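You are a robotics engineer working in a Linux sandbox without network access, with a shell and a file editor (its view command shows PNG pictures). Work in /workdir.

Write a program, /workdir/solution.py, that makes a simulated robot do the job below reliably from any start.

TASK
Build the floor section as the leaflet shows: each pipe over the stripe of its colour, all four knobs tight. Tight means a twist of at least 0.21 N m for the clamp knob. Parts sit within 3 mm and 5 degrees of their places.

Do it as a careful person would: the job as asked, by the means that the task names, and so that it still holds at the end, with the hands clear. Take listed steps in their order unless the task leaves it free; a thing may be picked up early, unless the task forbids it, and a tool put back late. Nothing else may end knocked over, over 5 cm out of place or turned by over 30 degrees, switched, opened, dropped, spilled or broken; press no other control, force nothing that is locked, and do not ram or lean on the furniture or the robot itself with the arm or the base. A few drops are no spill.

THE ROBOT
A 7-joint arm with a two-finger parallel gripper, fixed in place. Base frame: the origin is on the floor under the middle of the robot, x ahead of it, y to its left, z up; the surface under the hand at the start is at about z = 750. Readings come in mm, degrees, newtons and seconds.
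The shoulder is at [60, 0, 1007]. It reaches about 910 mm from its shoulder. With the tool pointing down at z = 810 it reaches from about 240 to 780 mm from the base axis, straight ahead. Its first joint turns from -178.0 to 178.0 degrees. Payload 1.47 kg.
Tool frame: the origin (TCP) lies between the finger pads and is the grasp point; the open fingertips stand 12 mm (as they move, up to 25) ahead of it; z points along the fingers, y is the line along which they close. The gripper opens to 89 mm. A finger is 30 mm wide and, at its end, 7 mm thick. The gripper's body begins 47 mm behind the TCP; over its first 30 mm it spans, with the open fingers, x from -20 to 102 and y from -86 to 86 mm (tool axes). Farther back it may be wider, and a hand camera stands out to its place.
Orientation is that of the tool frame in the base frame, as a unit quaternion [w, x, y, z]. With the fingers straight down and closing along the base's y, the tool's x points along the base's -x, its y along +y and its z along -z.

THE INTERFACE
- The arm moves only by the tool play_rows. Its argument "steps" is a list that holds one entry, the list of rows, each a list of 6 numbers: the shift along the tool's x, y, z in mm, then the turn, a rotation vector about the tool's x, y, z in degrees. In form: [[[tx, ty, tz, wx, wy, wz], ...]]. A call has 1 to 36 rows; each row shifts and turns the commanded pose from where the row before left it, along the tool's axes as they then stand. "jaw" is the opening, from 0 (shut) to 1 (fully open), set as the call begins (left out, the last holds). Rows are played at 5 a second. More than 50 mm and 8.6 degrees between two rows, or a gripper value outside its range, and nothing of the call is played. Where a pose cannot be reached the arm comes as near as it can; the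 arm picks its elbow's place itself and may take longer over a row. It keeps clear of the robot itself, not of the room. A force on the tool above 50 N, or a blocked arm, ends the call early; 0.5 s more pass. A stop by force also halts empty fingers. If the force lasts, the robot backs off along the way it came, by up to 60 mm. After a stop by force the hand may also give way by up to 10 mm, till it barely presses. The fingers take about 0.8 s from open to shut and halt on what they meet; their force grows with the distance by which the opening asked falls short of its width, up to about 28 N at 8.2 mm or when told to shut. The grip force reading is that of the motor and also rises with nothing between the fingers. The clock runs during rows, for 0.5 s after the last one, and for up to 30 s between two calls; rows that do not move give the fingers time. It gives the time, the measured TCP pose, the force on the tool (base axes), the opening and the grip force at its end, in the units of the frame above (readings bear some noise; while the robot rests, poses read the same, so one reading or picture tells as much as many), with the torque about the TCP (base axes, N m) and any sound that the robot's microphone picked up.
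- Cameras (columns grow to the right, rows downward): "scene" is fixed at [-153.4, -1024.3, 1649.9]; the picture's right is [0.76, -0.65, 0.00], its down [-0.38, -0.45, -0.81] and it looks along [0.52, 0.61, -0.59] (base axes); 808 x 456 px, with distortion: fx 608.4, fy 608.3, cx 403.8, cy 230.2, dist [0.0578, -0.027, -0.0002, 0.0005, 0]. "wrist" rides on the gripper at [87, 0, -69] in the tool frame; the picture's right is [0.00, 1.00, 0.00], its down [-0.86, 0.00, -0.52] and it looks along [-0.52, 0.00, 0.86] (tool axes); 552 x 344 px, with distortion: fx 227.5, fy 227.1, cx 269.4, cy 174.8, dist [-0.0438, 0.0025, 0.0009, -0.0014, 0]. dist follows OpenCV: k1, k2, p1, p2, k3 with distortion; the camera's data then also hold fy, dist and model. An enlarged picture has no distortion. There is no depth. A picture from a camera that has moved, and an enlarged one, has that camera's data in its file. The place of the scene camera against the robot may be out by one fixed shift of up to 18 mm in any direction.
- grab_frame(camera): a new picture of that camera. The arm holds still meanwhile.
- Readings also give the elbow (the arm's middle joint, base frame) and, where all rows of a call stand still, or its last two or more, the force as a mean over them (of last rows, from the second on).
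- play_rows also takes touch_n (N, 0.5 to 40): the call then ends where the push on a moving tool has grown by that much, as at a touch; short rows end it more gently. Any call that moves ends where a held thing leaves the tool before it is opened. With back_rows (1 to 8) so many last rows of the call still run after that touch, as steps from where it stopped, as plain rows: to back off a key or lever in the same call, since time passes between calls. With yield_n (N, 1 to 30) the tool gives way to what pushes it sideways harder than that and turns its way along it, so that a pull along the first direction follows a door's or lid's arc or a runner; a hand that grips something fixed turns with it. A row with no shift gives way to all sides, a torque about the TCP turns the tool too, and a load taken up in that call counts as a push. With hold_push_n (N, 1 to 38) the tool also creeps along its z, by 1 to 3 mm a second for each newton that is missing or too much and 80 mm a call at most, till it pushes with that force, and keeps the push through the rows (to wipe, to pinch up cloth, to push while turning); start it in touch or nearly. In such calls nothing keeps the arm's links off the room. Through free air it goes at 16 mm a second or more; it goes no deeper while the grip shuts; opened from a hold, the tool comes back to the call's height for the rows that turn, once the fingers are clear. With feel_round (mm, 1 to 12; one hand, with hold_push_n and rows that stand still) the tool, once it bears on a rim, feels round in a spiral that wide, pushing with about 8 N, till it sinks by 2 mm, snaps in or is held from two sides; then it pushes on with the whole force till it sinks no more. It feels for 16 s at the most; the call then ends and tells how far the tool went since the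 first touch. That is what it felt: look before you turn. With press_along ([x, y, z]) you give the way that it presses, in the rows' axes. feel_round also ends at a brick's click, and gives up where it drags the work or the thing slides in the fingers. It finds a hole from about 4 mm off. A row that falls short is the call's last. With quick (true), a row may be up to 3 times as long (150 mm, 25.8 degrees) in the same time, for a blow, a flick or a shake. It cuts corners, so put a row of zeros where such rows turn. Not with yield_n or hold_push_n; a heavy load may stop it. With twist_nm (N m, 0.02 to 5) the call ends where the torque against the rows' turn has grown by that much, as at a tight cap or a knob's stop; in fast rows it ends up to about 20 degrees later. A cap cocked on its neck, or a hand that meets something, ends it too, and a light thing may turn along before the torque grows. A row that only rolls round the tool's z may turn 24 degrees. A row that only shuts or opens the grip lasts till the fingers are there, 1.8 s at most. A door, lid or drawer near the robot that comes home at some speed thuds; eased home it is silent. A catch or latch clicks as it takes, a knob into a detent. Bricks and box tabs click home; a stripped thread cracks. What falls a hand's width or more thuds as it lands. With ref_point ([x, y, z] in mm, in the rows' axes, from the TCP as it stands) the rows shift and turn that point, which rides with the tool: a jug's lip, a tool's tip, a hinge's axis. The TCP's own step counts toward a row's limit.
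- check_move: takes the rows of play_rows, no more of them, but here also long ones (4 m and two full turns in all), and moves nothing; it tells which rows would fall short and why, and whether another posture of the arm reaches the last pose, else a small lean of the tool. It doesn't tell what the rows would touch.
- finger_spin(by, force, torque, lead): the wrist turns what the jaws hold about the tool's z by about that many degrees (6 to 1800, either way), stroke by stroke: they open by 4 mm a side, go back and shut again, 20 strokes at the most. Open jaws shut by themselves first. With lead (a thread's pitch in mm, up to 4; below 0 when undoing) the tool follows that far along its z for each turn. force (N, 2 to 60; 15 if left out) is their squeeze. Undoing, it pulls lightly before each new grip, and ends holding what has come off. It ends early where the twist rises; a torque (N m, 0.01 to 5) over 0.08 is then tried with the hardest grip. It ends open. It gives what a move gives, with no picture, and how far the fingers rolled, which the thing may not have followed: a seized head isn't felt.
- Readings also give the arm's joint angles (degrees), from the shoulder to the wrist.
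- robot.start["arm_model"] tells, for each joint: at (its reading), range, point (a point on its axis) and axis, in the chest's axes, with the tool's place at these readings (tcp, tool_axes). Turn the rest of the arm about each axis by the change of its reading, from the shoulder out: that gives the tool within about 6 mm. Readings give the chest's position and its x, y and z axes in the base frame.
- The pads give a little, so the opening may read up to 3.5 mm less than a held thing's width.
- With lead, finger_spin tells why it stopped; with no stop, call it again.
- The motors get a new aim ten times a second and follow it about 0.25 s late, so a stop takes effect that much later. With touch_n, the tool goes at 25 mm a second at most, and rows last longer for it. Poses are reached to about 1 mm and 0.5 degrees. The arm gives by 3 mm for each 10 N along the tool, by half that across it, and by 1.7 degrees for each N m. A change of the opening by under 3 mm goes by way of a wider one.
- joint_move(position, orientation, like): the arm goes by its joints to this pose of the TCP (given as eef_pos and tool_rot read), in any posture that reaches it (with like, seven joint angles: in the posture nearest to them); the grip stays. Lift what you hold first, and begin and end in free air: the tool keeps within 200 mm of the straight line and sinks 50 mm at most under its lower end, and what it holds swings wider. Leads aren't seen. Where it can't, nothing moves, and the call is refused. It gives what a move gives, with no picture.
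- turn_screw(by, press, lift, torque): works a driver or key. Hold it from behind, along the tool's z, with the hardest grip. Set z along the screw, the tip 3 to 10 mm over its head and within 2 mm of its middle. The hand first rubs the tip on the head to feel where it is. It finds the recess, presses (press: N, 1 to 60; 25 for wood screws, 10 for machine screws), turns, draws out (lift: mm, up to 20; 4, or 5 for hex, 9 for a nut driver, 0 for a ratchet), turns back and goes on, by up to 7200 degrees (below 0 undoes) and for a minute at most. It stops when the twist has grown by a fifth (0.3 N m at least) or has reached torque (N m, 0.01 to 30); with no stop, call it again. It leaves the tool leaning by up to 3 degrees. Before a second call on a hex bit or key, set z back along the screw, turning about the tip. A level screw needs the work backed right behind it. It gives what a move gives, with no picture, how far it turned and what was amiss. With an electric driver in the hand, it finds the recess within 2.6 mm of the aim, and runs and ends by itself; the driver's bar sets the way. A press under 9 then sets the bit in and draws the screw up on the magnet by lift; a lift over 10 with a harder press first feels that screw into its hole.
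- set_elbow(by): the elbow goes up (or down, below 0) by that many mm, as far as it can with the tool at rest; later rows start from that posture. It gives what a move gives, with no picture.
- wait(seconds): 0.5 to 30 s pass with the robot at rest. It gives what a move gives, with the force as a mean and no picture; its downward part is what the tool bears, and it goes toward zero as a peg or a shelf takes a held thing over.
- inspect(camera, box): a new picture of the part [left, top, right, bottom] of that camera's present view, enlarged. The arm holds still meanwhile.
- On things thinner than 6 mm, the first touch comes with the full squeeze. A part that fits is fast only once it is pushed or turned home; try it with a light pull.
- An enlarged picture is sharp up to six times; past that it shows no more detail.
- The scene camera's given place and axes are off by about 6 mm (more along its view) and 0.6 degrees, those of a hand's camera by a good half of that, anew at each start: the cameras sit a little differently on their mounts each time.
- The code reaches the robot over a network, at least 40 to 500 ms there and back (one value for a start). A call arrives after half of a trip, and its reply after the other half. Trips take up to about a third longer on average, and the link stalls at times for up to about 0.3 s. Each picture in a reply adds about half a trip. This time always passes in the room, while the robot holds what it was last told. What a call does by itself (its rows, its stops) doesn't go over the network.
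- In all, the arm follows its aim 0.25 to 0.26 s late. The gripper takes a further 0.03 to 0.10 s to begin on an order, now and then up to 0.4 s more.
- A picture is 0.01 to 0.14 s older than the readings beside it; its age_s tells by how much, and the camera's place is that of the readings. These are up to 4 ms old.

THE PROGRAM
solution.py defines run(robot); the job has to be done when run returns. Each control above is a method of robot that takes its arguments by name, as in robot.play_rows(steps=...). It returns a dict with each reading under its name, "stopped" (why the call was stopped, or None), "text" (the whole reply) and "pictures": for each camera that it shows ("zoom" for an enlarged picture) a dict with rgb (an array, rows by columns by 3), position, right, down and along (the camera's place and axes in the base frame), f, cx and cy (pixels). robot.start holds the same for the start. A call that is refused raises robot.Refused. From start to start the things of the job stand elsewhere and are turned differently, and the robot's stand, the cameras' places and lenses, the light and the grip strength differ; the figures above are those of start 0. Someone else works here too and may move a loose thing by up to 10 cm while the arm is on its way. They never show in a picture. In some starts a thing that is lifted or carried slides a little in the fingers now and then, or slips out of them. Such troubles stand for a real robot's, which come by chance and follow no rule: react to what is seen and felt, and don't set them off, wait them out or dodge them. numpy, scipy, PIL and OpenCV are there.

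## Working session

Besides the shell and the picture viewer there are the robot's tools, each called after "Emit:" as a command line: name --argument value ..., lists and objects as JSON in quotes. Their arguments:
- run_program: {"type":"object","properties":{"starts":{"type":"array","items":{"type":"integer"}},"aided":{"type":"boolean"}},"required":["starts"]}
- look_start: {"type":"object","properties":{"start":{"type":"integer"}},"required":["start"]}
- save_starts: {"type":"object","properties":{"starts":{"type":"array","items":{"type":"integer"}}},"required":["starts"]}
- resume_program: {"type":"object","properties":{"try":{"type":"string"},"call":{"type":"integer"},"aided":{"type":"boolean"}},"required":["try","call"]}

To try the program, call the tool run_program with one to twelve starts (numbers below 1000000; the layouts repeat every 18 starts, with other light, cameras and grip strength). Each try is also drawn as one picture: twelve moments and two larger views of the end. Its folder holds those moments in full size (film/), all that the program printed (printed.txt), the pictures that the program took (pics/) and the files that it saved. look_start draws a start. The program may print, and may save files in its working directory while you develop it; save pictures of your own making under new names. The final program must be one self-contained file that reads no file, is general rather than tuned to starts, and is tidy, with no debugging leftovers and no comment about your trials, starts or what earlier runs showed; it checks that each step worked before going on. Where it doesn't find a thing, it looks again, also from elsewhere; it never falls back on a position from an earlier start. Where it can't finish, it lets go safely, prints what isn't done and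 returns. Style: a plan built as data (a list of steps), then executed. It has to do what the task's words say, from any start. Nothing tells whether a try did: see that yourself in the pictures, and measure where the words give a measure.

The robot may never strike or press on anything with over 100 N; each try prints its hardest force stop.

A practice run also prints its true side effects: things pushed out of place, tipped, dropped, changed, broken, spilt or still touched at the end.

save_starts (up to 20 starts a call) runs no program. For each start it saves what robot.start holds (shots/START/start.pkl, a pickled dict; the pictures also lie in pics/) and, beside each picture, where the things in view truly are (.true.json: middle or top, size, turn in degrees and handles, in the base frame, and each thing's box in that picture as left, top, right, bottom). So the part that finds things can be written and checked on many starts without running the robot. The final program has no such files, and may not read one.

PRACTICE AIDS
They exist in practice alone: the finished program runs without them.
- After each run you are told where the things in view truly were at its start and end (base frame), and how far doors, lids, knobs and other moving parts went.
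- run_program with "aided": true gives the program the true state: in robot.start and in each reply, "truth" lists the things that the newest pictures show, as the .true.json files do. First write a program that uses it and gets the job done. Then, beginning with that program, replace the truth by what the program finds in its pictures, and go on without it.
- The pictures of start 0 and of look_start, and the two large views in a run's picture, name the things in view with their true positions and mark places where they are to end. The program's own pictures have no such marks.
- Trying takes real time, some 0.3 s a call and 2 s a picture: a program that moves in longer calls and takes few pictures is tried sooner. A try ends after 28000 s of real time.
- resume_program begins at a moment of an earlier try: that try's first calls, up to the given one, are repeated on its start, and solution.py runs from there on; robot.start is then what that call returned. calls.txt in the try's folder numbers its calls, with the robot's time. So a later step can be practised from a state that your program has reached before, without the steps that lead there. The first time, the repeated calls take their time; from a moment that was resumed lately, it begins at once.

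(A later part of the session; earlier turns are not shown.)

```bash
cd /workdir && cat src/60_build.py
```

```text
# ----------------------------------------------------------------------------- building

ATTEMPTS = 16      # for each step
PITCH = 1.25       # of the studs' thread
TIGHT = 0.32       # N m, with a margin over what the task asks
PECKS = [(0, 0), (1.1, 0), (-1.1, 0), (0, 1.1), (0, -1.1), (2.2, 0), (-2.2, 0)]  # along and across the pads
SLIDES = [(0, 0), (3, 0), (6, 0), (0, 4), (0, -4), (3, 4), (3, -4), (0, 9), (0, -9)]  # of a part in the fingers: down, round


def squared(pose, kind):
    """The pose of a part in the tool after the pads have centred it and turned it parallel to themselves."""
    rotation = pose[:3, :3]
    if not (kind.round and abs(rotation[1, 2]) < 0.3):
        across = rotation[:, np.abs(rotation[1]).argmax()]
        rotation = turn(np.degrees(np.cross(across * np.sign(across[1]), [0, 1, 0]))) @ rotation
    return frame(pose[:3, 3] * [1, 0, 1], rotation)


class Builder:
    """Carries out a plan. Each action of a step is a method, which raises Trouble where it goes wrong."""

    def __init__(self, robot):
        self.rig = Rig(robot)
        self.arm, self.scene, self.planner = self.rig.arm, self.rig.scene, self.rig.planner
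        self.surveyor = Surveyor(self.rig)
        self.failures = (Trouble, robot.Refused, ValueError, ArithmeticError, LookupError, cv2.error)
        self.passed = set()  # the steps done that seat no part
        self.origin = None   # the pose that the held part was taken from

    def undone(self, plan):
        return [step for step in plan if step not in self.scene.built and step not in self.passed]

    def execute(self, plan):
        """Works at the first step that is not done, for as long as there is one and it has attempts left."""
        attempts = collections.Counter()
        while self.undone(plan) and attempts[step := self.undone(plan)[0]] < ATTEMPTS:
            attempts[step] += 1
            try:
                getattr(self, step.action)(step)
            except self.failures as trouble:
                print(f"{step.action} {step.name}: {trouble}")
                self.recover(step)
            if step not in self.undone(plan):
                print(f"{step.action} {step.name}: done")

    # ---- choosing a part

    def fit(self, step):
        """Seats a part for the step, or else makes one move that must come before that."""
        scene, kind = self.scene, step.kind
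        if not scene.of_kind(kind):
            self.surveyor.hunt(kind)
        parts = sorted(scene.of_kind(kind), key=lambda part: apart(part.pose, scene.base))
        if not parts:
            raise Trouble("no such part is to be seen")
        for part in parts:
            if scene.in_place(step, part.pose, PLAY):
                scene.loose.remove(part)
                return self.check_seat(step)
            if scene.in_notches(step, part.pose):
                return self.push_home(step, part)
        if self.make_room(step):
            return None
        near = Box(scene.base, (-170, -115, -30), (170, 115, 200))
        parts = [part for part in parts if near.distance(part.pose[:3, 3]) < 0] or parts
        seats, moves = [scene.base @ step.seat @ turn_by for turn_by in kind.turns()], []
        for part in parts:
            moves += filter(None, [self.planner.best_move(part, seats, kind.drop, kind is KNOB)])
            if moves and moves[-1].cost < 4:
                break
        if moves:
            return self.seat(step, min(moves, key=lambda move: move.cost))
        move = self.planner.freeing(parts)
        return self.move_aside(move) if move else self.doubt(parts[0], "the hand can't get at the part")

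    def make_room(self, step):
        """Moves aside a part that would be hemmed in once this step is done. True if there was one."""
        scene, planner = self.scene, self.planner
        coming = step.kind.box(scene.base @ step.seat)
        for part in scene.loose:
            if (part.kind is not step.kind and coming.distance(part.box().corners).min() < 200
                    and not planner.can_grip(part, scene.section() + [coming], 6) and planner.can_grip(part, scene.section(), 6)):
                move = planner.way_round(part)
                if move:
                    self.move_aside(move)
                    return True
        return False

    def doubt(self, part, reason):
        """Gives up what is known of the part, looks for it anew and ends the attempt."""
        self.scene.loose.remove(part)
        self.scene.refuted.append(part)
        self.surveyor.search(part.pose[:3, 3])
        raise Trouble(reason)

    def move_aside(self, move):
        self.check_bare(move.part, move.target)
        self.take(move)
        self.set_down(move.target)

    def check_bare(self, part, spot):
        half = np.divide(part.kind.size, 2) + 10
        patch = apply(spot, shell(-half, half, 4)) * [1, 1, 0] + UP * self.scene.floor
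        view = self.rig.look(patch, 1.3 * viewing_distance(part.kind))
        if view:
            boxes, colours = self.scene.boxes(), view.colour(patch) - view.brightness() - self.scene.table_colour
            seen, shaded = np.isfinite(colours[:, 0]) & ~hidden(view.eye, patch, boxes), clearance(patch, boxes, 40) < 40
            if seen.any() and np.mean((table_like(colours) | shaded)[seen]) > 0.97:
                return
        self.scene.taken.append(part.kind.box(spot))
        raise Trouble("the spot chosen for a new grip is not bare")

    # ---- taking and letting go

    def aim_at(self, move):
        """The tool's pose for the grip, after a fresh look at the part; None if it isn't seen there."""
        part, pose = move.part, move.grip.on(move.part.pose)
        view = self.rig.look(part.box(8).corners, viewing_distance(part.kind), yaw_of(pose))
        if view is None:
            return pose
        fit = Finder([view], self.scene, part).refit(part)
        self.debug = fit
        if fit.count < 12:
            return pose
        if fit.support < 0.5:
            return None
        if part.kind.round and abs(part.pose[2, 2]) > 0.9:
            fit.pose[:3, :3] = part.pose[:3, :3]
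        part.pose = fit.pose
        return move.grip.on(part.pose)

    def take(self, move):
        rig, arm, scene = self.rig, self.arm, self.scene
        part, grip, kind = move.part, move.grip, move.part.kind
        pose = self.aim_at(move)
        if pose is None:
            self.doubt(part, "the part is not where it was seen before")
        rig.travel(pose, grip.opening)
        short = rig.lower(pose, max(kind.depth + 20, scene.floor + 95 - pose[2, 3]))
        if short > 3:
            scene.missed.append(pose)
            self.doubt(part, f"the hand touched something {short:.0f} mm above the grip")
        arm.grip(0)
        if abs(arm.opening - grip.width) > 3.5:
            scene.missed.append(pose)
            closed_at = arm.opening
            arm.grip(grip.opening)
            self.doubt(part, f"the fingers closed to {closed_at:.0f} mm, not to {grip.width:.0f}")
        scene.loose.remove(part)
        self.origin = part.pose
        rig.hold(Part(kind, squared(inverse(arm.pose) @ part.pose, kind)))
        rig.rise()

    def check_hold(self, beside=np.zeros((0, 3))):
        """Sees how the part sits in the fingers now. Gives the view, which also shows the points `beside`."""
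        rig, held, kind = self.rig, self.rig.held, self.rig.held.kind
        points = apply(self.arm.pose, np.clip(held.box(8).corners, [-45, -60, -60], [105, 60, 60]))
        view = rig.shoot(np.vstack([points, beside]), bare=False)
        fingers = [Box(view.tool, np.subtract(low, 1), np.add(high, 1)) for low, high in finger_blocks(self.arm.opening)]
        pose, axes = view.tool @ held.pose, view.tool[:3, :3]
        pads = apply(view.tool, [0, 0, tip_length(self.arm.opening) - kind.depth / 2])
        fits = [settle([view], kind.look.anywhere(), shifted(nudged(pose, np.eye(6)[4] * angle, axes, pads), -UP * sag),
                       [0.1, 0.2, 3, 0, 2, 0], 1.5, axes, fingers, pads) for sag, angle in SLIDES]
        fit = max(fits, key=lambda fit: fit.support + 0.12 * (fit is fits[0]))
        self.debug = (fits[0], fit, fit is not fits[0])
        if fit.support < 0.45:
            raise Trouble("the part is not to be made out in the fingers")
        rig.hold(Part(kind, inverse(view.tool) @ fit.pose))
        return view

    def let_go(self):
        self.arm.grip(min(self.arm.opening + 1 + RELEASE, FULL_OPENING))
        self.rig.hold(None)
        self.rig.rise()

    def set_down(self, spot):
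        """Puts the held part down at the spot. Unless it stands upright there, it is looked at anew."""
        rig, held = self.rig, self.rig.held
        goal = spot @ inverse(held.pose)
        rig.travel(goal)
        short = rig.lower(shifted(goal, -3 * UP), 40, 2)
        placed = frame([*(self.arm.pose @ held.pose)[:2, 3], spot[2, 3]], spot[:3, :3])
        self.scene.loose.append(Part(held.kind, placed, spot[2, 2] > 0.995 and short < 8))
        self.let_go()
        self.surveyor.confirm()

    def recover(self, step=None):
        """Gets the hand free and clear after a failed attempt, and looks for a part that it has lost."""
        rig, arm, lately = self.rig, self.arm, self.arm.lately
        for remedy in (self.put_back, self.put_down_here):
            try:
                if rig.held:
                    arm.play([arm.aim] * 3)
                if rig.held and arm.opening < 3:
                    self.find_lost(step, lately @ rig.held.pose)
                elif rig.held:
                    remedy()
                return rig.rise()
            except self.failures as trouble:
                print(f"while getting clear: {trouble}")
                lately = arm.lately
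        return None

    def put_back(self):
        self.scene.missed.append(self.origin @ inverse(self.rig.held.pose))
        self.set_down(self.origin)

    def put_down_here(self):
        held = self.rig.held
        below = self.arm.aim[2, 3] - apply(self.arm.aim, np.vstack([self.planner.load, HAND_CORNERS]))[:, 2].min()
        self.rig.press(self.scene.floor + below, 2)
        self.scene.loose.append(Part(held.kind, self.arm.pose @ held.pose, False))
        self.let_go()
        self.surveyor.confirm()

    def find_lost(self, step, pose):
        """Looks for the part that left the fingers at about that pose: in its seat, under the pose, where it was taken."""
        kind = self.rig.held.kind
        self.rig.hold(None)
        lost = self.scene.missing(kind)
        if step and step.kind is kind and kind is not KNOB and apart(pose, self.scene.base @ step.seat) < 15:
            return self.check_seat(step)
        for place in (pose[:3, 3] * [1, 1, 0], self.origin[:3, 3]):
            if self.scene.missing(kind) >= lost:
                self.surveyor.search(place)
        return None

    # ---- seating

    def seat(self, step, move):
        variant = inverse(self.scene.base) @ move.target
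        self.take(move)
        self.insert(step, variant)
        if step.kind is not KNOB:
            self.let_go()
            self.check_seat(step)
        elif self.screw_down():
            self.scene.built[step] = Part(KNOB, step.seat)
        else:
            self.surveyor.search((self.scene.base @ step.seat)[:3, 3], 220)
            raise Trouble("the knob does not take on its thread")

    def insert(self, step, variant):
        """Brings the held part over its seat and down into it."""
        rig, arm, scene, kind = self.rig, self.arm, self.scene, step.kind
        for _ in range(3):
            rig.travel(scene.base @ variant @ inverse(rig.held.pose))
            if not self.surveyor.track_base():
                continue
            seat, target = scene.base @ step.seat, scene.base @ variant
            view = self.check_hold()
            if kind is DOWEL:
                hover = shifted(target @ inverse(rig.held.pose), UP * (kind.entry + 20))
                rig.free_move(between(arm.aim, hover, 25) + [hover] * 2)
                view = self.check_hold(apply(seat, ring(12, 0)))
                hole = locate([view], HOLE, seat, [3, 3, 0, 0, 0, 0], [0.5] * 6, screens=[kind.box(view.tool @ rig.held.pose)])
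                self.debug = (hole, seat)
                if hole.support > 0.6 and hole.count > 12:
                    target = shifted(target, hole.pose[:3, 3] - seat[:3, 3])
            if self.peck(target @ inverse(rig.held.pose), kind):
                return self.centre(target) if kind in (*PIPES, GUARD) else None
        raise Trouble("it does not go in")

    def peck(self, goal, kind):
        """Presses the held part down at the goal and, where it is blocked, a little to each side. True once it is in."""
        rig, arm = self.rig, self.arm
        hover, axes = shifted(goal, UP * (kind.entry + 4)), turn([0, 0, yaw_of(goal)])
        end = goal[2, 3] + (3 if kind is KNOB else -2)
        if kind is GUARD:  # it is let go just above its seat, where the fingertips can't drag the pipes
            end = goal[2, 3] + self.scene.base[2, 3] + 64 - apply(goal, hand_points(arm.opening)[0])[:, 2].min()
        if rig.lower(hover, 12) > 2:
            return False
        for offset in PECKS:
            spot = shifted(hover, axes @ [*offset, 0])
            if any(offset):
                rig.free_move(between(arm.aim, frame([*arm.aim[:2, 3], hover[2, 3]], arm.aim[:3, :3]), 5))
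            arm.home_in(spot)
            rig.press(end, 7)
            if kind is not KNOB and end + 3.5 < arm.pose[2, 3] < goal[2, 3] + kind.entry - 1:
                rig.press(end, 9)
            gap = arm.pose[2, 3] - max(end, goal[2, 3])
            self.note(f"peck {offset} gap {gap:.1f} end {end - goal[2, 3]:.1f}")
            if gap < 10 and self.catch_thread() if kind is KNOB else gap <= max(kind.drop + 1.3, 6):
                return True
        return False

    def catch_thread(self):
        """Gives the held knob a first turn under a light push. True if it then withstands a light pull."""
        arm = self.arm
        resting = frame([*arm.aim[:2, 3], arm.pose[2, 3]], arm.aim[:3, :3])
        rolled = [shifted(resting @ turned([0, 0, angle]), -2 * UP) for angle in (0, 0, 20, 40, 60, 60)]
        arm.play(rolled + [shifted(rolled[-1], 5 * UP)] * 4)
        caught = arm.force[2] < -2.2
        self.note(f"pull {arm.force[2]:.1f} rose {arm.pose[2, 3] - resting[2, 3]:.1f}")
        arm.play([shifted(rolled[-1], UP * (1 if caught else 7))])
        return caught

    def centre(self, target):
        """Eases off, and slides the held pipe or guard along its seat by what the hand has strayed."""
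        arm, along = self.arm, target[:3, 0]
        for rise in (max(arm.pose[2, 3] - arm.aim[2, 3], 0) + 0.5, 0, 0):
            miss = (target - arm.pose @ self.rig.held.pose)[:3, 3] @ along
            self.note(f"centre {miss:.1f}")
            if abs(miss) < 0.6:
                return
            arm.play([shifted(arm.aim, UP * rise), shifted(arm.aim, UP * rise + along * np.clip(miss, -3, 3))])

    def push_home(self, step, part):
        """Pushes a pipe along its notches into its place, with the shut fingers against the end that sticks out."""
        rig, scene = self.rig, self.scene
        shift = apply(inverse(scene.base @ step.seat), part.pose[:3, 3])[0]
        side = math.copysign(1, shift)
        tips = step.seat[:3, 3] + [side * (step.kind.size[0] / 2 + 15), 0, -6]
        ends, run_up = [frame(tips + UP * tip_length(0), pointing(yaw)) for yaw in (0, 180)], frame([shift + side * 8, 0, 0])
        costs = [self.planner.strain(scene.base @ run_up @ end, 0, scene.boxes()) for end in ends]
        if math.isinf(min(costs)):
            self.doubt(part, "the hand can't get at the pipe's end")
        end = ends[np.argmin(costs)]
        rig.travel(scene.base @ run_up @ end, 0)
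        if not self.surveyor.track_base() or rig.lower(scene.base @ run_up @ end, 60) > 3:
            raise Trouble("the way to the pipe's end is not clear")
        self.arm.home_in(scene.base @ run_up @ end)
        self.arm.play(between(self.arm.aim, self.arm.aim @ inverse(self.arm.pose) @ scene.base @ end, 1.5), touch_n=8)
        rig.free_move([shifted(self.arm.aim, scene.base[:3, 0] * side * 5)])
        scene.loose.remove(part)
        self.check_seat(step)

    def note(self, text):
        pass

    def check_seat(self, step):
        """Looks at the part in the step's seat. If it is out of place it counts as loose again."""
        scene, kind = self.scene, step.kind
        part = Part(kind, scene.base @ step.seat)
        scene.loose.append(part)
        for heading in yaw_of(self.arm.aim) + np.array([0, 90, -90]):
            view = self.rig.look(part.box(8).corners, viewing_distance(kind), heading)
            self.surveyor.track_base()
            fit = scene.seat_fit(step, [view] if view else [], part)
            if fit.support >= 0.6:
                break
        if fit.support < 0.6:
            self.doubt(part, "the part is not to be seen in its place")
        part.pose = fit.pose
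        if not scene.in_place(step, fit.pose, PLAY * (2 if kind in (DOWEL, JOIST, BATTEN, KNOB) else 1)):
            raise Trouble(f"the part sits {apart(fit.pose, scene.base @ step.seat):.1f} mm from its place")
        scene.loose.remove(part)
        scene.built[step] = Part(kind, step.seat if kind.round else inverse(scene.base) @ fit.pose)

    # ---- the knobs and the last look

    def screw_down(self):
        """Spins the knob under the hand till it is tight. True if the twist rose to the torque."""
        self.rig.hold(None)
        for _ in range(5):
            self.arm.spin(by=1440, lead=PITCH, torque=TIGHT)
            tight = "torque asked for" in self.arm.text
            if tight:
                break
        self.rig.rise()
        return tight

    def tighten(self, step):
        """Tries a knob again, now that the whole section has settled under all four."""
        rig, scene = self.rig, self.scene
        fitted = next(other for other in scene.built if other.name == step.name)
        knob = scene.built.pop(fitted)
        try:
            part = Part(KNOB, scene.base @ knob.pose)
            move = self.planner.best_move(part, [part.pose], straight=True)
            pose = move and self.aim_at(move)
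        finally:
            scene.built[fitted] = knob
        if pose is None:
            self.surveyor.track_base()
            raise Trouble("the knob is not to be seen or reached")
        rig.travel(pose, move.grip.opening)
        if rig.lower(pose, 20) > 3:
            scene.missed.append(pose)
            raise Trouble("the hand touched something above the knob")
        self.arm.home_in(pose)
        self.arm.grip(0)
        if not self.screw_down():
            raise Trouble("the twist does not rise")
        self.passed.add(step)

    def inspect(self, step):
        """Looks the whole section over. What is out of its seat becomes a step to do again."""
        seated = len(self.scene.built)
        self.surveyor.search(self.scene.base[:3, 3] + 60 * UP)
        if len(self.scene.built) == seated:
            self.passed.add(step)


def run(robot):
    builder, plan = Builder(robot), leaflet_plan()
    try:
        builder.surveyor.begin()
        builder.execute(plan)
        builder.recover()
        builder.arm.move(shifted(builder.arm.aim, 40 * UP))
    except builder.failures as trouble:
        print(trouble)
    undone = ", ".join(f"{step.action} {step.name}" for step in builder.undone(plan))
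    print(f"Not done: {undone}" if undone else "The floor section is built.")
```

```bash
cd /workdir && cat src/50_rig.py
```

```text
# ----------------------------------------------------------------------------- moving and looking

class Rig:
    """The arm with its camera and with what it holds."""

    def __init__(self, robot):
        self.robot, self.arm = robot, Arm(robot)
        self.scene = Scene(self.arm.chain.shoulder)
        self.planner = Planner(self.arm.chain, self.scene)
        picture = robot.start["pictures"]["wrist"]
        self.frame_size = np.array(picture["rgb"].shape[1::-1])
        self.mount_error = np.zeros(6)
        self.mount = frame(CAMERA, self.arm.pose[:3, :3].T @ camera_axes(picture))
        self.focal, self.centre = picture["f"], np.array([picture["cx"], picture["cy"]])
        self.held = None  # a part, with its pose in the tool's axes

    def hold(self, part):
        self.held = part
        half = np.divide(part.kind.size, 2) if part else None
        self.planner.load = apply(part.pose, shell(-half, half, 20)) if part else np.zeros((0, 3))

    def free_move(self, rows, opening=None):
        if rows and not self.arm.play(rows, opening):
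            raise Trouble(self.arm.stopped)
        if self.held and self.arm.opening < 3:
            raise Trouble("the fingers are empty")

    def rise(self):
        """Straight up to where the hand may travel."""
        arm = self.arm
        if self.planner.raised(arm.aim)[2, 3] > arm.aim[2, 3] + 1:
            way = UP if self.held else way_out(arm.aim)
            loose, clear = shifted(arm.aim, way * 6), shifted(arm.aim, way * 20)
            self.free_move(between(arm.aim, loose, 3) + [clear] + between(clear, self.planner.raised(clear), 30))
        if not arm.aim_known or abs(arm.joints[2]) > 25:
            arm.jump(arm.aim)

    def travel(self, goal, opening=None):
        """To the raised pose above the goal, where the hand comes to rest."""
        self.rise()
        goal = self.planner.raised(goal)
        self.free_move(self.planner.route(self.arm.aim, goal) + [goal] * 2, opening)

    def lower(self, goal, guarded, force=4.0):
        """Down to the goal, feeling for a touch over the last `guarded` mm. Tells how far above it a touch came, or 0."""
        arm = self.arm
        gate = shifted(goal, way_out(goal) * np.clip(arm.aim[2, 3] - goal[2, 3], 0, min(guarded, 20)))
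        above = frame([*gate[:2, 3], min(arm.aim[2, 3], goal[2, 3] + guarded)], goal[:3, :3])
        if arm.aim[2, 3] > above[2, 3] + 1:
            self.free_move(between(arm.aim, above, 25))
        rows = [pose for a, b in ((arm.aim, above), (above, gate), (gate, goal)) for pose in between(a, b, 4, 1)]
        if not arm.play(rows, touch_n=force) and "force on the tool" not in arm.stopped:
            raise Trouble(arm.stopped)
        return arm.pose[2, 3] - goal[2, 3] if arm.stopped else 0.0

    def press(self, z, force):
        """Straight down to the height z or to a touch, slowly at first."""
        arm = self.arm
        end = frame([*arm.aim[:2, 3], z], arm.aim[:3, :3])
        slow = shifted(arm.aim, -UP * min(7.5, arm.aim[2, 3] - z))
        if not arm.play(between(arm.aim, slow, 1.5) + between(slow, end, 3), touch_n=force) and "force on the tool" not in arm.stopped:
            raise Trouble(arm.stopped)

    def shoot(self, points, bare=True):
        """An enlarged picture of the points; with `bare`, the fingers and their load are blanked out."""
        seen = apply(inverse(self.arm.pose @ self.mount), points)
        spots = np.clip(seen[:, :2] / np.maximum(seen[:, 2:], 1) * self.focal + self.centre, 0, self.frame_size)
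        low, high = spots.min(axis=0) - 4, spots.max(axis=0) + 4
        size = self.frame_size * np.clip(((high - low) / self.frame_size).max(), 1 / 6, 1)
        corner = np.clip((low + high - size) / 2, 0, self.frame_size - size)
        reply = self.robot.inspect(camera="wrist", box=[int(value) for value in (*corner, *(corner + size))])
        picture = reply["pictures"]["zoom"]
        tool = frame(self.arm.pose[:3, 3], camera_axes(picture) @ self.mount[:3, :3].T)
        view = View(dict(picture, position=apply(tool, CAMERA)), self.mount_error)  # in the frame of the arm's readings
        view.tool = tool
        if bare:
            for low, high in finger_blocks(self.arm.opening):
                view.blank(apply(view.tool, corners(np.subtract(low, 1.5), np.add(high, 1.5))))
            if self.held:
                view.blank(apply(view.tool, self.held.box(3).corners))
        return view

    def look(self, points, distance, heading=None, aslant=0):
        """Goes where the camera sees the points from that distance and takes a picture; None if it can't."""
        middle = (points.min(axis=0) + points.max(axis=0)) / 2
        heading = self.arm.chain.bearing(middle) if heading is None else heading
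        pose = self.planner.viewpoint(middle, distance, heading, aslant)
        if pose is None:
            return None
        self.travel(pose)
        return self.shoot(points)

    def look_over(self, place, distance, headings, aslant=0):
        """Wide views round a place, from these sides."""
        views, patch = [], ring(distance * 0.44, np.clip(place[2], self.scene.floor + 15, self.scene.floor + 60), place[:2])
        for heading in headings:
            try:
                views.append(self.look(patch, distance, heading, aslant))
            except Trouble as trouble:
                print(f"a view is left out: {trouble}")
        return [view for view in views if view]

    def look_round(self, place, distance):
        """Views of a place from straight above and from four sides."""
        bearing, side = self.arm.chain.bearing(place), 1 if self.arm.chain.polar(self.arm.aim)[3] < 0 else -1
        views = self.look_over(place, distance, bearing - side * np.array([140, 55]), 22)
        views += self.look_over(place, distance, [bearing])
        return views + self.look_over(place, distance, bearing + side * np.array([55, 140]), 22)


# ----------------------------------------------------------------------------- the survey

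def viewing_distance(kind):
    return max(200, 1.2 * kind.size[0] + 20)


def calibrate(views, base):
    """The error of the camera's mount and the pose of the base that fit all the views which show the base."""
    fits = [(view, locate([view], BASE, base, [14, 14, 0, 0, 0, 2], [1.5, 1.5, 1, 1, 1, 1], freedom=[9, 9, 9, 0, 0, 3]))
            for view in views]
    fits = [(view, fit.pose) for view, fit in fits if fit.count > 150 and fit.support > 0.7]
    if len(fits) < 3:
        raise Trouble("too few views show the base")
    error = np.zeros(6)

    def errors(values, traces):
        for view in views:
            view.correct(values[:6])
        pose = nudged(base, np.r_[values[6:8], 0, 0, 0, values[8]])
        return np.concatenate([misfit(view, pose, traced) + values[9] for (view, _), traced in zip(fits, traces)]
                              + [values[:3] / 3, values[3:6] / 0.35])

    for reach in (1.5, 1, 1):
        traces = [trace(view, BASE, pose, reach) for view, pose in fits]
        values = least_squares(errors, np.r_[error, np.zeros(4)], args=(traces,), loss="soft_l1", f_scale=0.5).x
        if np.median(np.abs(errors(values, traces))) > 0.5:
            raise Trouble("the views of the base do not agree")
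        error, base = values[:6], nudged(base, np.r_[values[6:8], 0, 0, 0, values[8]])
        fits = [(view, base) for view, _ in fits]
    return error, base


class Surveyor:
    """Finds the base, the leaflet and the loose parts."""

    def __init__(self, rig):
        self.rig, self.scene = rig, rig.scene
        self.rounds = 0

    def begin(self):
        rig, arm, scene = self.rig, self.rig.arm, self.scene
        rig.free_move(between(arm.aim, frame([*arm.aim[:2, 3], TABLE + 350], arm.aim[:3, :3]), 45))
        arm.jump(frame([400, 20, TABLE + 365], pointing(0, 12)))
        views = [self.find_base()]
        self.find_leaflet()
        views += rig.look_over(scene.base[:3, 3] - 11 * UP, 260, arm.chain.bearing(scene.base[:3, 3]) + np.array([115, -115, 0]))
        self.feel_base()
        self.calibrate_camera(views)
        views += self.table_views()
        self.calibrate_camera(views)
        self.take_stock(views)

    def find_base(self):
        top = TABLE + BASE_THICKNESS
        for place in np.array([(470, 20, top), (470, 200, top), (470, -200, top), (580, 0, top), (360, 0, top)]):
            for view in self.rig.look_over(place, 430, [0]):
                fits = [locate([view], STRIPES, pose, [5, 5, 0, 0, 0, 2], [1] * 6, freedom=[9, 9, 9, 0, 0, 3])
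                        for pose in Chart([view], place[:2] - 260, place[:2] + 260).matches(STRIPES, top, 360, 5)]
                best = max(fits, key=lambda fit: fit.support * (fit.count > 220), default=None)
                if best and best.support > 0.7:
                    self.scene.base = level([*best.pose[:2, 3], top], yaw_of(best.pose))
                    return view
        raise Trouble("the base is not to be seen")

    def find_leaflet(self):
        """The leaflet stands behind the base; till it is seen, that whole strip is kept clear of."""
        scene = self.scene
        guess = level([scene.base[0, 3] + 150, scene.base[1, 3], TABLE])
        scene.set_leaflet(shifted(guess, [20, 0, 0]), 60)
        for distance in (400, 470):
            view = self.rig.look(apply(guess, LEAFLET.bodies[0] * [1, 1.4, 1]), distance, 0)
            fit = view and locate([view], LEAFLET, guess, [70, 110, 0, 0, 0, 16], [6, 6, 1, 1, 1, 2],
                                  freedom=[30, 30, 8, 0, 3, 10])
            if fit and fit.support > 0.35:
                scene.set_leaflet(level([*fit.pose[:2, 3], TABLE], yaw_of(fit.pose)), 6)
                return

    def feel_base(self):
        """Finds the height of the base, and so that of the table, by a touch."""
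        rig, scene = self.rig, self.scene
        bearing = rig.arm.chain.bearing(scene.base[:3, 3])
        touch = frame(scene.base[:3, 3] + UP * (tip_length(0) - 12), pointing(bearing + wrap(yaw_of(scene.base) - bearing, 90)))
        rig.travel(touch, 0)
        if not rig.lower(touch, 26, 3):
            raise Trouble("the base is not felt where it is seen")
        scene.base[2, 3] = rig.arm.pose[2, 3] - tip_length(0)
        scene.floor = scene.base[2, 3] - BASE_THICKNESS

    def calibrate_camera(self, views):
        self.rig.mount_error, self.scene.base = calibrate(views, self.scene.base)

    def table_views(self):
        """Looks over the whole table within reach, each time from somewhat different places."""
        scene, chain, middle = self.scene, self.rig.arm.chain, self.scene.base[1, 3]
        share, farther = [(0, 0), (0.5, 60), (-0.3, -50)][self.rounds % 3]
        self.rounds += 1
        views = []
        for radius, reach, count, heading in ((680, -54, 8, 0), (460, 62, 7, 0), (250, -60, 5, 100)):
            for bearing in np.linspace(reach, -reach, count) + share * 2 * reach / count + middle / 12:
                place = chain.from_polar([radius + farther, bearing, scene.floor, 0, 0, 0])[:3, 3]
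                if clearance(place[None], scene.leaflet)[0] > 20:
                    views += self.rig.look_over(place, 340, [bearing + heading])
        return views

    def table_chart(self, views, screens):
        middle = self.scene.base[1, 3]
        return Chart(views, (150, middle - 660), (880, middle + 680), screens)

    def take_stock(self, views):
        scene = self.scene
        chart = self.table_chart(views, scene.leaflet)
        colours = np.concatenate([view.colour(chart.cells(scene.floor)[::5, ::5]).reshape(-1, 3) for view in views])
        scene.table_colour = np.nanmedian(colours - colours.mean(axis=1, keepdims=True), axis=0)
        scene.add_missing(views, chart, PIPES)
        for blocks, lines in FIXTURES:
            scene.fixtures += Finder(views, scene).fixture(blocks, lines, self.table_chart(views, scene.boxes()))
        scene.add_missing(views, chart)
        scene.loose = [part for part in scene.loose if part.sure]
        scene.learn(views)
        scene.add_missing(views, chart)
        self.confirm()
        scene.learn(views)

    def look_again(self, place, distance, *hints):
        views = self.rig.look_round(place, distance)
        self.scene.review(views, Chart(views, place[:2] - 0.75 * distance, place[:2] + 0.75 * distance, self.scene.leaflet), hints)

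    def confirm(self):
        """Finds anew, from closer by, the parts that have fallen over or were not seen clearly."""
        scene = self.scene
        for _ in range(6):
            part = next((part for part in scene.loose if not part.sure), None)
            if part is None:
                return
            scene.loose.remove(part)
            self.look_again(part.pose[:3, 3], min(viewing_distance(part.kind) + 20, 350), part)
            found = [other for other in scene.of_kind(part.kind) if apart(other.pose, part.pose) < 60]
            for other in found:
                other.sure = True
            scene.refuted += [] if found else [part]

    def search(self, place, distance=330):
        """Looks at all that lies round a place."""
        self.look_again(place, distance)
        self.confirm()

    def hunt(self, kind):
        """Looks for a part of that kind round the base and then all over the table."""
        scene = self.scene
        for x in (-90, 90):
            self.search(apply(scene.base, [x, 0, 0]), 280)
            if scene.of_kind(kind):
                return
        views = self.table_views()
        scene.review(views, self.table_chart(views, scene.leaflet))
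        self.confirm()

    def track_base(self):
        """Fits the base anew as seen from here. If it isn't where it was, it is sought round about (then False)."""
        scene = self.scene
        look, view = scene.section_look(), self.rig.shoot(scene.base_box().corners)
        fit = locate([view], look, scene.base, [4, 4, 0, 0, 0, 2], [1, 1, 1, 1, 1, 0.5], screens=scene.boxes())
        if fit.support < 0.45 or fit.count < 40:
            views = self.rig.look_over(scene.base[:3, 3], 400, [-70, 70])
            for spans, steps in (([120, 120, 0, 0, 0, 36], [5, 5, 1, 1, 1, 2]), ([4, 4, 0, 0, 0, 2], [1, 1, 1, 1, 1, 0.5])):
                fit = locate(views, look, scene.base, spans, steps, screens=scene.section())
                former, scene.base = scene.base, fit.pose
            if fit.support < 0.45:
                scene.base = former
                raise Trouble("the base is not to be made out")
            return False
        scene.base = fit.pose
        return True
```

```bash
cd /workdir && cat src/40_scene.py
```

```text
# ----------------------------------------------------------------------------- what is known of the table

PLAY = 2.3  # how far from its place a part is accepted


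class Scene:
    def __init__(self, shoulder):
        self.base = None      # the pose of the base's top face
        self.floor = TABLE
        self.table_colour = None
        self.palette = Palette()
        self.table_outline = np.zeros((0, 3))  # the lines round a convex area that is surely table
        self.leaflet = []     # boxes
        self.fixtures = []    # boxes
        self.taken = []       # boxes round spots that were seen not to be bare
        self.loose = []       # parts
        self.built = {}       # for each step that is done its part, with the pose in the base's axes
        self.refuted = []     # parts that a closer look or a grip did not bear out
        self.missed = []      # tool poses at which a grip failed
        self.column = [Box(frame(shoulder), (-68, -68, -300), (68, 68, -70)),
                       Box(frame(shoulder), (-75, -100, -70), (75, 100, 70))]

    def set_leaflet(self, pose, margin):
        """The leaflet leans back on its stand; the pose is that of its lower edge."""
        wide = 210 + margin
        self.leaflet = [Box(pose @ frame(rotation=turn([0, 30, 0])), (-margin, -wide, 0), (60, wide, 300 + margin)),
                        Box(pose, (70, -wide, 0), (400, wide, 120)), Box(pose, (150, -wide, 0), (400, wide, 265))]

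    def base_box(self):
        return Box(self.base, (-150, -95, -BASE_THICKNESS), (150, 95, 0))

    def things(self, *without):
        """All that is known to stand on the table, as pairs of a material and a box."""
        found = [("leaflet", box) for box in self.leaflet] + [("fixture", box) for box in self.fixtures]
        found += [(part.kind, part.box()) for part in self.loose if part not in without]
        return found + self.section_things()

    def section_things(self):
        if self.base is None:
            return []
        found = [("base", self.base_box())] + [(y, Box(self.base, (-100, y - 6, -1), (100, y + 6, 0.1))) for y in STRIPE_ROWS]
        found += [("stud", Box(self.base, (x - r, y - r, 0), (x + r, y + r, top)))
                  for x, y in STUDS for r, top in ((4, STUD_HEIGHT), (7, 7))]
        return found + [(part.kind, part.kind.box(self.base @ part.pose)) for part in self.built.values()]

    def section(self):
        """Boxes round the base, its studs and what is built on it."""
        return [box for _, box in self.section_things()]

    def section_look(self):
        return Look(BASE.lines + STUD_TOPS + [line.placed(part.pose) for part in self.built.values() for line in part.kind.look.lines])

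    def levels(self, kind):
        """The heights at which a part of that kind is apt to lie flat."""
        return [self.floor] + [self.base[2, 3]] * (max(kind.size) < 100)

    def level_under(self, point):
        on_base = (np.abs(apply(inverse(self.base), point)[..., :2]) < [150, 95]).all(axis=-1)
        return np.where(on_base, self.base[2, 3], self.floor)

    def boxes(self, *without):
        return [box for _, box in self.things(*without)]

    def of_kind(self, kind):
        return [part for part in self.loose if part.kind is kind]

    def placed(self, kind):
        """All known parts of that kind, loose or built, with their poses in the room."""
        return self.of_kind(kind) + [Part(kind, self.base @ part.pose) for part in self.built.values() if part.kind is kind]

    def missing(self, kind):
        return KIT[kind] - len(self.placed(kind))

    def add_missing(self, views, chart, kinds=KIT, hints=()):
        for kind in filter(self.missing, kinds):
            self.loose += Finder(views, self).find(kind, chart, self.missing(kind), [hint.pose for hint in hints if hint.kind is kind])

    def learn(self, views):
        """Takes the table's extent and the colours of all things from what is known to stand on it."""
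        stands = np.vstack([box.corners[:, :2] for box in self.boxes()[len(self.leaflet):]])
        self.table_outline = ConvexHull(stands).equations
        cells = Chart(views, (150, -900), (950, 900), step=10).cells(self.floor)
        colours, sure = np.array([view.colour(cells) for view in views]), self.on_table(cells)
        colours -= np.nanmedian(colours[:, sure], axis=(0, 1))
        alike = table_like(colours).sum(axis=0) > 0.7 * np.isfinite(colours[..., 0]).sum(axis=0)
        areas = cv2.connectedComponents(cv2.erode(alike.astype(np.uint8), np.ones((5, 5)), borderValue=0) | sure)[1]
        self.table_outline = ConvexHull(np.vstack([stands, cells[areas == areas[sure][0], :2]])).equations
        self.palette.learn(views, self)

    def review(self, views, chart, hints=()):
        """Brings what is known of the chart's area up to date with the views. The hints are parts that may be there."""
        if chart.covers(self.base):
            self.review_base(views)
        for part in sorted(self.loose, key=lambda part: -math.prod(part.kind.size)):
            if chart.covers(part.pose):
                self.review_part(part, views)
        self.add_missing(views, chart, hints=hints)
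        if chart.covers(self.base) and not any(map(self.missing, KIT)):
            self.review_built(views)
            self.add_missing(views, chart)

    def review_base(self, views):
        look, boxes = self.section_look(), self.boxes()
        still = settle(views, look, self.base, [2, 2, 0, 0, 0, 1], 1.5, screens=boxes)
        moved = locate(views, look, self.base, [12, 12, 0, 0, 0, 4], [1.5, 1.5, 1, 1, 1, 1], screens=boxes)
        fit = moved if moved.support > still.support + 0.1 else still
        if fit.support > 0.6 and fit.count > 300:
            self.base = fit.pose

    def review_part(self, part, views):
        """A part that no longer fits is sought round its place, and forgotten unless its colour is still there."""
        finder, place = Finder(views, self, part), part.pose[:3, 3]
        fit = finder.refit(part)
        if fit.count <= 40:
            return
        if fit.support > 0.75:
            part.pose = fit.pose
            return
        self.loose.remove(part)
        reach = max(part.kind.size) / 2 + 20
        found = finder.find(part.kind, Chart(views, place[:2] - reach, place[:2] + reach, self.leaflet), 1, [fit.pose])
        if found:
            found[0].sure |= part.sure and length(found[0].pose[:3, 3] - place) < 4
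        elif Evidence(views, self, part.kind).fill(views, part.pose) > 0.35:
            found = [part]
        self.loose += found

    def review_built(self, views):
        """Pipes and guards that were knocked out of place count as loose again, and so do the guards if a pipe has to be laid anew."""
        for step in [step for step in self.built if step.kind in (*PIPES, GUARD)]:
            part = self.built.pop(step, None)
            if part is None:
                continue
            fit = self.seat_fit(step, views)
            if fit.count < 100 or (fit.support > 0.45 and self.in_place(step, fit.pose, PLAY + 0.3)):
                self.built[step] = part
            elif fit.support > 0.7:
                self.loose.append(Part(step.kind, fit.pose))
            if step.kind in PIPES and step not in self.built and not self.in_notches(step, fit.pose):
                self.loose += [Part(GUARD, self.base @ self.built.pop(guard).pose) for guard in list(self.built) if guard.kind is GUARD]

    def seat_fit(self, step, views, *without):
        swing, stride = {KNOB: (30, 4), DOWEL: (0, 1)}.get(step.kind, (3, 1))
        seat, along = self.base @ step.seat, 18 if step.kind in (*PIPES, GUARD) else 6
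        return locate(views, step.kind.look.anywhere(), seat, [along, 4.5, 0, 0, 0, swing], [0.75, 0.75, 1, 1, 1, stride],
                      seat[:3, :3], self.boxes(*without), [6, 6, 0, 0, 0, swing])

    def in_place(self, step, pose, play):
        seat = self.base @ step.seat
        askew = 0 if step.kind.round else abs(wrap(yaw_of(pose) - yaw_of(seat), 180))
        return apart(pose, seat) < play and askew < 1.5 * play and abs(pose[2, 3] - seat[2, 3]) < 3 and pose[2, 2] > 0.995

    def in_notches(self, step, pose):
        """Whether the step is a pipe's, and the pose is in its seat but for a shift along it."""
        seat = self.base @ step.seat
        shift = apply(inverse(seat), pose[:3, 3])[0]
        return step.kind in PIPES and abs(shift) < 45 and self.in_place(step, shifted(pose, -shift * seat[:3, 0]), PLAY)

    def free_spots(self, part, chain, rest, room, most=8):
        """Poses on the table near the part, turned as `rest` but for their yaw, with about so much room all round."""
        boxes = self.boxes(part) + self.taken + self.column + [Box(self.base, (-190, -115, -30), (190, 115, 0))]
        half = np.divide(part.kind.size, 2)
        outline = apply(rest, shell(-half, half, 20))
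        places = [np.array([x, y, self.floor - outline[:, 2].min()]) for x in range(200, 800, 20) for y in range(-700, 700, 20)]
        places = sorted((place for place in places if 280 < chain.radius(place) < 690),
                        key=lambda place: length(place - part.pose[:3, 3]))
        yaws = [0] if part.kind.round and abs(rest[2, 2]) > 0.9 else range(0, 180, 15)
        spots = []
        for gap in (room, room * 0.7, room * 0.5):
            for place in np.array(places)[clearance(np.array(places), boxes, gap) >= gap]:
                for pose in (level(place, yaw) for yaw in yaws):
                    points = apply(pose, outline)
                    if (not any(apart(pose, spot) < 50 and abs(wrap(yaw_of(pose) - yaw_of(spot), 180)) < 40 for spot in spots)
                            and apart(pose, part.pose) > 20 and self.on_table(points).all()
                            and clearance(points, boxes, gap).min() >= gap):
                        spots.append(pose)
                if len(spots) >= most:
                    return spots
        return spots

    def on_table(self, points, margin=0.0):
        """Which of the points are surely over the table, or within the margin of that."""
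        return (points[..., :2] @ self.table_outline[:, :2].T + self.table_outline[:, 2] < margin).all(axis=-1)


# ----------------------------------------------------------------------------- planning grips and ways

TILTS = (0, 10, -10, 20, -20, 30, -30, 40, 50, 60)
RELEASE = 6  # the fingers let go by opening this much wider than the part


@dataclass
class Grip:
    pose: np.ndarray  # of the tool, in the part's axes
    roll: np.ndarray  # the turn of that pose round a pipe while it is taken
    width: float
    opening: float
    cost: float

    def on(self, part_pose):
        return part_pose @ self.roll @ self.pose


@dataclass
class Move:
    part: Part
    grip: Grip
    target: np.ndarray
    cost: float


def way_out(pose):
    """The steepest way up that keeps to the plane of the pads."""
    return unit(UP - pose[:3, 1] * pose[2, 1])


def grips(part, scene):
    """All the ways to take hold of the part from above, as it rests."""
    kind, axes = part.kind, part.pose[:3, :3]
    rising = int(np.abs(axes[2]).argmax())
    up, height, fallen = np.eye(3)[rising] * np.sign(axes[2, rising]), kind.size[rising], axes[2, 2] < 0.7
    depth, lengthwise = (max(kind.depth, 20), kind.ends or kind.offsets) if fallen else (kind.depth, kind.offsets)
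    if kind.round and rising == 2:
        sides = [(turn([0, 0, yaw])[:, 0], kind.size[0], (0,)) for yaw in range(0, 360, 15)]
    else:
        sides = [(np.eye(3)[along] * sign, kind.size[across], lengthwise if kind.size[along] == max(kind.size) else (0, 9, -9, 13, -13))
                 for along, across in itertools.permutations({0, 1, 2} - {rising}) if kind.size[across] <= 80
                 for sign in (1, -1)]
    sunk = min(depth * 0.4, height / 2) if height > 16 else height / 2  # the middle of the touch, under the top
    under = scene.level_under(part.pose[:3, 3]) + 1
    for (along, width, offsets), tilt, spare, roll in itertools.product(sides, TILTS, (14, 7), kind.rolls):
        rotation = np.c_[along, np.cross(along, up), -up] @ turn([0, tilt, 0])
        tips = np.vstack([corners(*block) for block in finger_blocks(width)[:4]])
        for rank, offset in enumerate(offsets):
            touch = along * offset + up * (height / 2 - sunk)
            pose = frame(touch - rotation[:, 2] * (tip_length(width) - depth + sunk), rotation)
            pose = shifted(pose, up * np.clip(under - apply(part.pose @ pose, tips)[:, 2].min(), 0, 20))
            cost = max(tilt, -1.5 * tilt) / 10 + (tilt != 0) + rank + (14 - spare) / 5 + 3 * (width > 60) + abs(roll) / 12
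            cost += 6 * sum(abs((part.pose @ pose)[:3, 1] @ missed[:3, 1]) > 0.9 and apart(part.pose @ pose, missed) < 15
                            for missed in scene.missed)
            yield Grip(pose, frame(rotation=turn([roll, 0, 0])), width, min(width + spare, FULL_OPENING), cost)


class Planner:
    """Finds grips, viewpoints and ways that the arm reaches and that keep clear of what is known."""

    def __init__(self, chain, scene):
        self.chain, self.scene = chain, scene
        self.load = np.zeros((0, 3))  # points on the part in the hand, in tool axes

    def raised(self, pose):
        """The pose, lifted till hand and load pass over what is under them and round about."""
        scene = self.scene
        points = apply(pose, np.vstack([self.load, HAND_CORNERS]))
        tall = [part.box() for part in scene.loose if part.box().high[2] > scene.floor + 70]
        if scene.base is not None:
            tall.append(Box(scene.base, (-160, -95, 0), (160, 95, STUD_HEIGHT + 3)))
        needed = np.full(len(points), scene.floor + 85)
        for box in tall:
            beside = np.linalg.norm(np.maximum(np.maximum(box.low - points, points - box.high)[:, :2], 0), axis=1)
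            needed = np.maximum(needed, box.high[2] + 22 - np.maximum(beside - 35, 0))
        return shifted(pose, UP * max(0.0, (needed - points[:, 2]).max()))

    def arm_is_clear(self, joints):
        elbow, wrist = self.chain.forward(joints)[1][3:5]
        return clearance(np.linspace(elbow, wrist, 8), self.scene.leaflet, 70).min() >= 70

    def strain(self, pose, opening, boxes):
        """The cost of coming down to the pose: infinite if it is out of reach or the hand would touch anything."""
        tips, rest = (apply(pose, points) for points in hand_points(opening))
        if tips[:, 2].min() < self.scene.floor - 0.5 or rest[:, 2].min() < self.scene.floor + 6:
            return math.inf
        tip_gap, gap = 6.0, 12.0
        for back, rise in ((0, 0), (20, 0), (20, 25), (20, 70)):
            shift = way_out(pose) * back + UP * rise
            tip_gap, gap = clearance(tips + shift, boxes, tip_gap).min(), clearance(rest + shift, boxes, gap).min()
            if tip_gap < 0.5 or gap < 3.5:
                return math.inf
        joints = self.chain.solve(pose)
        if joints is None or not self.arm_is_clear(joints) or self.chain.solve(self.raised(pose), joints) is None:
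            return math.inf
        return (joints[6] / 110) ** 2 + (6 - tip_gap) / 3 + (12 - gap) / 4

    def cover(self, part, without=None):
        """A part that would be lifted along with this one, or None."""
        scene = self.scene
        bars = [Part(bar.kind, scene.base @ bar.pose) for bar in scene.built.values() if bar.kind.size[0] >= 300]
        return next((other for other in scene.loose + bars if other not in (part, without) and part.lies_under(other.box())), None)

    def grip_cost(self, part, grip, boxes):
        pose = grip.on(part.pose)
        if clearance(apply(pose, hand_points(grip.width)[0]), boxes, 1).min() < 0.3:
            return math.inf
        return grip.cost + self.strain(pose, grip.opening, boxes + [part.box(-3)])

    def passable(self, move):
        """Whether there is a way for the hand with the part in it."""
        half, grip, load = np.divide(move.part.kind.size, 2), move.grip, self.load
        self.load = apply(inverse(grip.pose), shell(-half, half, 20))
        try:
            ends = self.raised(grip.on(move.part.pose)), self.raised(move.target @ grip.pose)
            return all(self.chain.solve(end) is not None for end in ends) and self.route(*ends) is not None
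        except Trouble:
            return False
        finally:
            self.load = load

    def best_move(self, part, targets, drop=0.0, straight=False, without=None):
        """The best grip that takes the part to one of the targets, or None. `straight`: the hand ends upright."""
        boxes = self.scene.boxes(part, without) + self.scene.column
        if self.cover(part, without) or not len(targets):
            return None
        best, known, targets = Move(part, None, None, math.inf), {}, np.array(targets)
        for grip in sorted(grips(part, self.scene), key=lambda grip: grip.cost):
            if grip.cost >= best.cost - 1:
                break
            ends = targets @ grip.pose + np.outer(np.eye(4)[2], np.eye(4)[3]) * drop
            fit = np.flatnonzero((-ends[:, 2, 2] > (0.999 if straight else 0.45)) & (np.abs(ends[:, 2, 1]) < 0.6))
            cost = self.grip_cost(part, grip, boxes) if len(fit) else math.inf
            for i in fit if cost < best.cost else ():
                key = (np.round(ends[i], 2) + 0.0).tobytes()
                if key not in known:
                    known[key] = self.strain(ends[i], grip.width + RELEASE, boxes) + 4 * abs(ends[i, 2, 1])
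                move = Move(part, grip, targets[i], cost + known[key])
                if move.cost < best.cost and self.passable(move):
                    best = move
        return best if best.grip else None

    def can_grip(self, part, boxes, most=math.inf):
        """Whether the boxes leave a grip on the part that costs no more than that."""
        return any(self.grip_cost(part, grip, boxes) < most for grip in grips(part, self.scene) if grip.cost < most)

    def moves_to(self, part, rest, sames, without, most):
        """Moves that leave the part turned as `rest`, after one of the turns `sames`, on a spot with plenty of room."""
        for spot in self.scene.free_spots(without or part, self.chain, rest, 100, most):
            targets = [spot @ turned([0, 0, yaw]) @ rest @ same for same in sames for yaw in range(0, 360, 90 if part.kind.round else 180)]
            yield self.best_move(part, targets, without=without)

    def standing(self, part, without=None):
        """A move that stands the part upright on a free spot."""
        for room in (45, 100):
            spots = self.scene.free_spots(without or part, self.chain, AS_IT_IS, room)
            move = self.best_move(part, [spot @ same for spot in spots for same in part.kind.turns()], without=without)
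            if move:
                return move
        return None

    def righting(self, part, without=None):
        """The same, or else a move to a rest from which the next move stands it upright."""
        kind, move = part.kind, self.standing(part, without)
        if move or not kind.stopover or part.pose[2, 2] > 0.7:
            return move
        moves = filter(None, self.moves_to(part, turned(kind.stopover), kind.turns(), without, 6))
        return next((move for move in moves if self.standing(Part(kind, move.target), without or part)), None)

    def way_round(self, part):
        """A move that rights the part, or else takes it as it lies to where that can be done."""
        if self.cover(part) or not self.can_grip(part, self.scene.boxes(part)):
            return None
        move = self.righting(part)
        if move or part.upright():
            return move
        for aside in filter(None, self.moves_to(part, frame(rotation=flattened(part.pose)[:3, :3]), [AS_IT_IS], None, 6)):
            if self.righting(Part(part.kind, aside.target), part):
                return aside
            move = move or aside
        return move or next(filter(None, self.moves_to(part, frame(rotation=part.pose[:3, :3]), [AS_IT_IS], None, 3)), None)

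    def blockers(self, part):
        """The loose part that lies on this one, or else the fewest but for which it could be gripped."""
        scene = self.scene
        if self.cover(part) in scene.loose:
            return [self.cover(part)]
        others = sorted(set(scene.loose) - {part}, key=lambda other: other.box().distance(part.box().corners).min())[:6]
        if not self.can_grip(part, scene.boxes(part, *others)):
            return []
        for other in others[::-1]:
            if self.can_grip(part, scene.boxes(part, *set(others) - {other})):
                others.remove(other)
        return others

    def freeing(self, parts):
        """A move that takes one of the parts, or else what is in their way, to a free spot; or None."""
        waiting = list(parts)
        for part in waiting:
            move = self.way_round(part)
            if move:
                return move
            self.scene.taken.append(part.box(55))
            waiting += [other for other in self.blockers(part) if other not in waiting]
        return None

    def air(self, pose):
        """How far hand and load are from the tall things."""
        points = apply(pose, np.vstack([self.load, hand_points(0)[0][::5], *hand_points(60)]))
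        return clearance(points, self.scene.leaflet + self.scene.column).min()

    def viewpoint(self, target, distance, heading, aslant=0):
        """A pose from which the camera looks down on the target, `aslant` degrees off the vertical; or None."""
        bearing = self.chain.bearing(target)
        options = itertools.product((heading, bearing, bearing - 50, bearing + 50), range(-24, 49, 8), (19, 8, 30), (1, 0.8))

        def cost(option):
            way, tilt, slant, share = option
            return (abs(wrap(way - heading)) / 50 + abs(slant - tilt - aslant) / 12 + abs(tilt) / 16
                    + abs(slant - 19) / 5 + 10 * (1 - share))

        for way, tilt, slant, share in sorted(options, key=cost):
            rotation = pointing(way, tilt)
            ray = rotation @ turn([0, -slant, 0])[:, 2]
            pose = self.raised(frame(target - ray * distance * share - rotation @ CAMERA, rotation))
            joints = self.chain.solve(pose) if self.air(pose) > 20 else None
            if joints is not None and abs(joints[6]) < 160 and self.arm_is_clear(joints):
                return pose
        return None

    def route(self, start, goal):
        """Rows from one raised pose to another, swinging round the robot and, if need be, drawing in on the way."""
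        first, last = self.chain.polar(start), self.chain.polar(goal)
        gap = min(15, self.air(start) - 2, self.air(goal) - 2)
        ahead = self.chain.bearing(self.scene.leaflet[0].pose[:3, 3]) if self.scene.leaflet else 0
        rings = (0, 999), (0, 660), (300, 560), (340, 460), (340, 380)
        for lean, aside, (inner, outer) in itertools.product((1, 0), (0, 8, 16), rings):
            wide = [end + np.eye(6)[1] * aside * np.sign(end[1] - ahead) * (end[0] > outer) for end in (first, last)]
            drawn_in = [np.r_[np.clip(end[0], inner, outer), end[1:4], lean * end[4:]] for end in wide]
            stops = [first, wide[0], *drawn_in, wide[1], last]
            path, joints = [start], None
            for a, b in zip(stops, stops[1:]):
                change = b - a
                way = length([change[0], math.radians(change[1]) * max(a[0], b[0]), change[2]])
                count = math.ceil(max(way / 44, (abs(change[1] + change[3]) + length(change[4:])) / 7.5) - 1e-6)
                for i in range(1, count + 1):
                    path += between(path[-1], self.raised(self.chain.from_polar(a + change * i / count)), 49, 8.4)
            for pose in path[1:-1]:
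                joints = self.chain.solve(pose, joints)
                if joints is None or self.air(pose) < gap or not self.arm_is_clear(joints):
                    break
            else:
                return path[1:]
        raise Trouble("there is no clear way for the hand")
```

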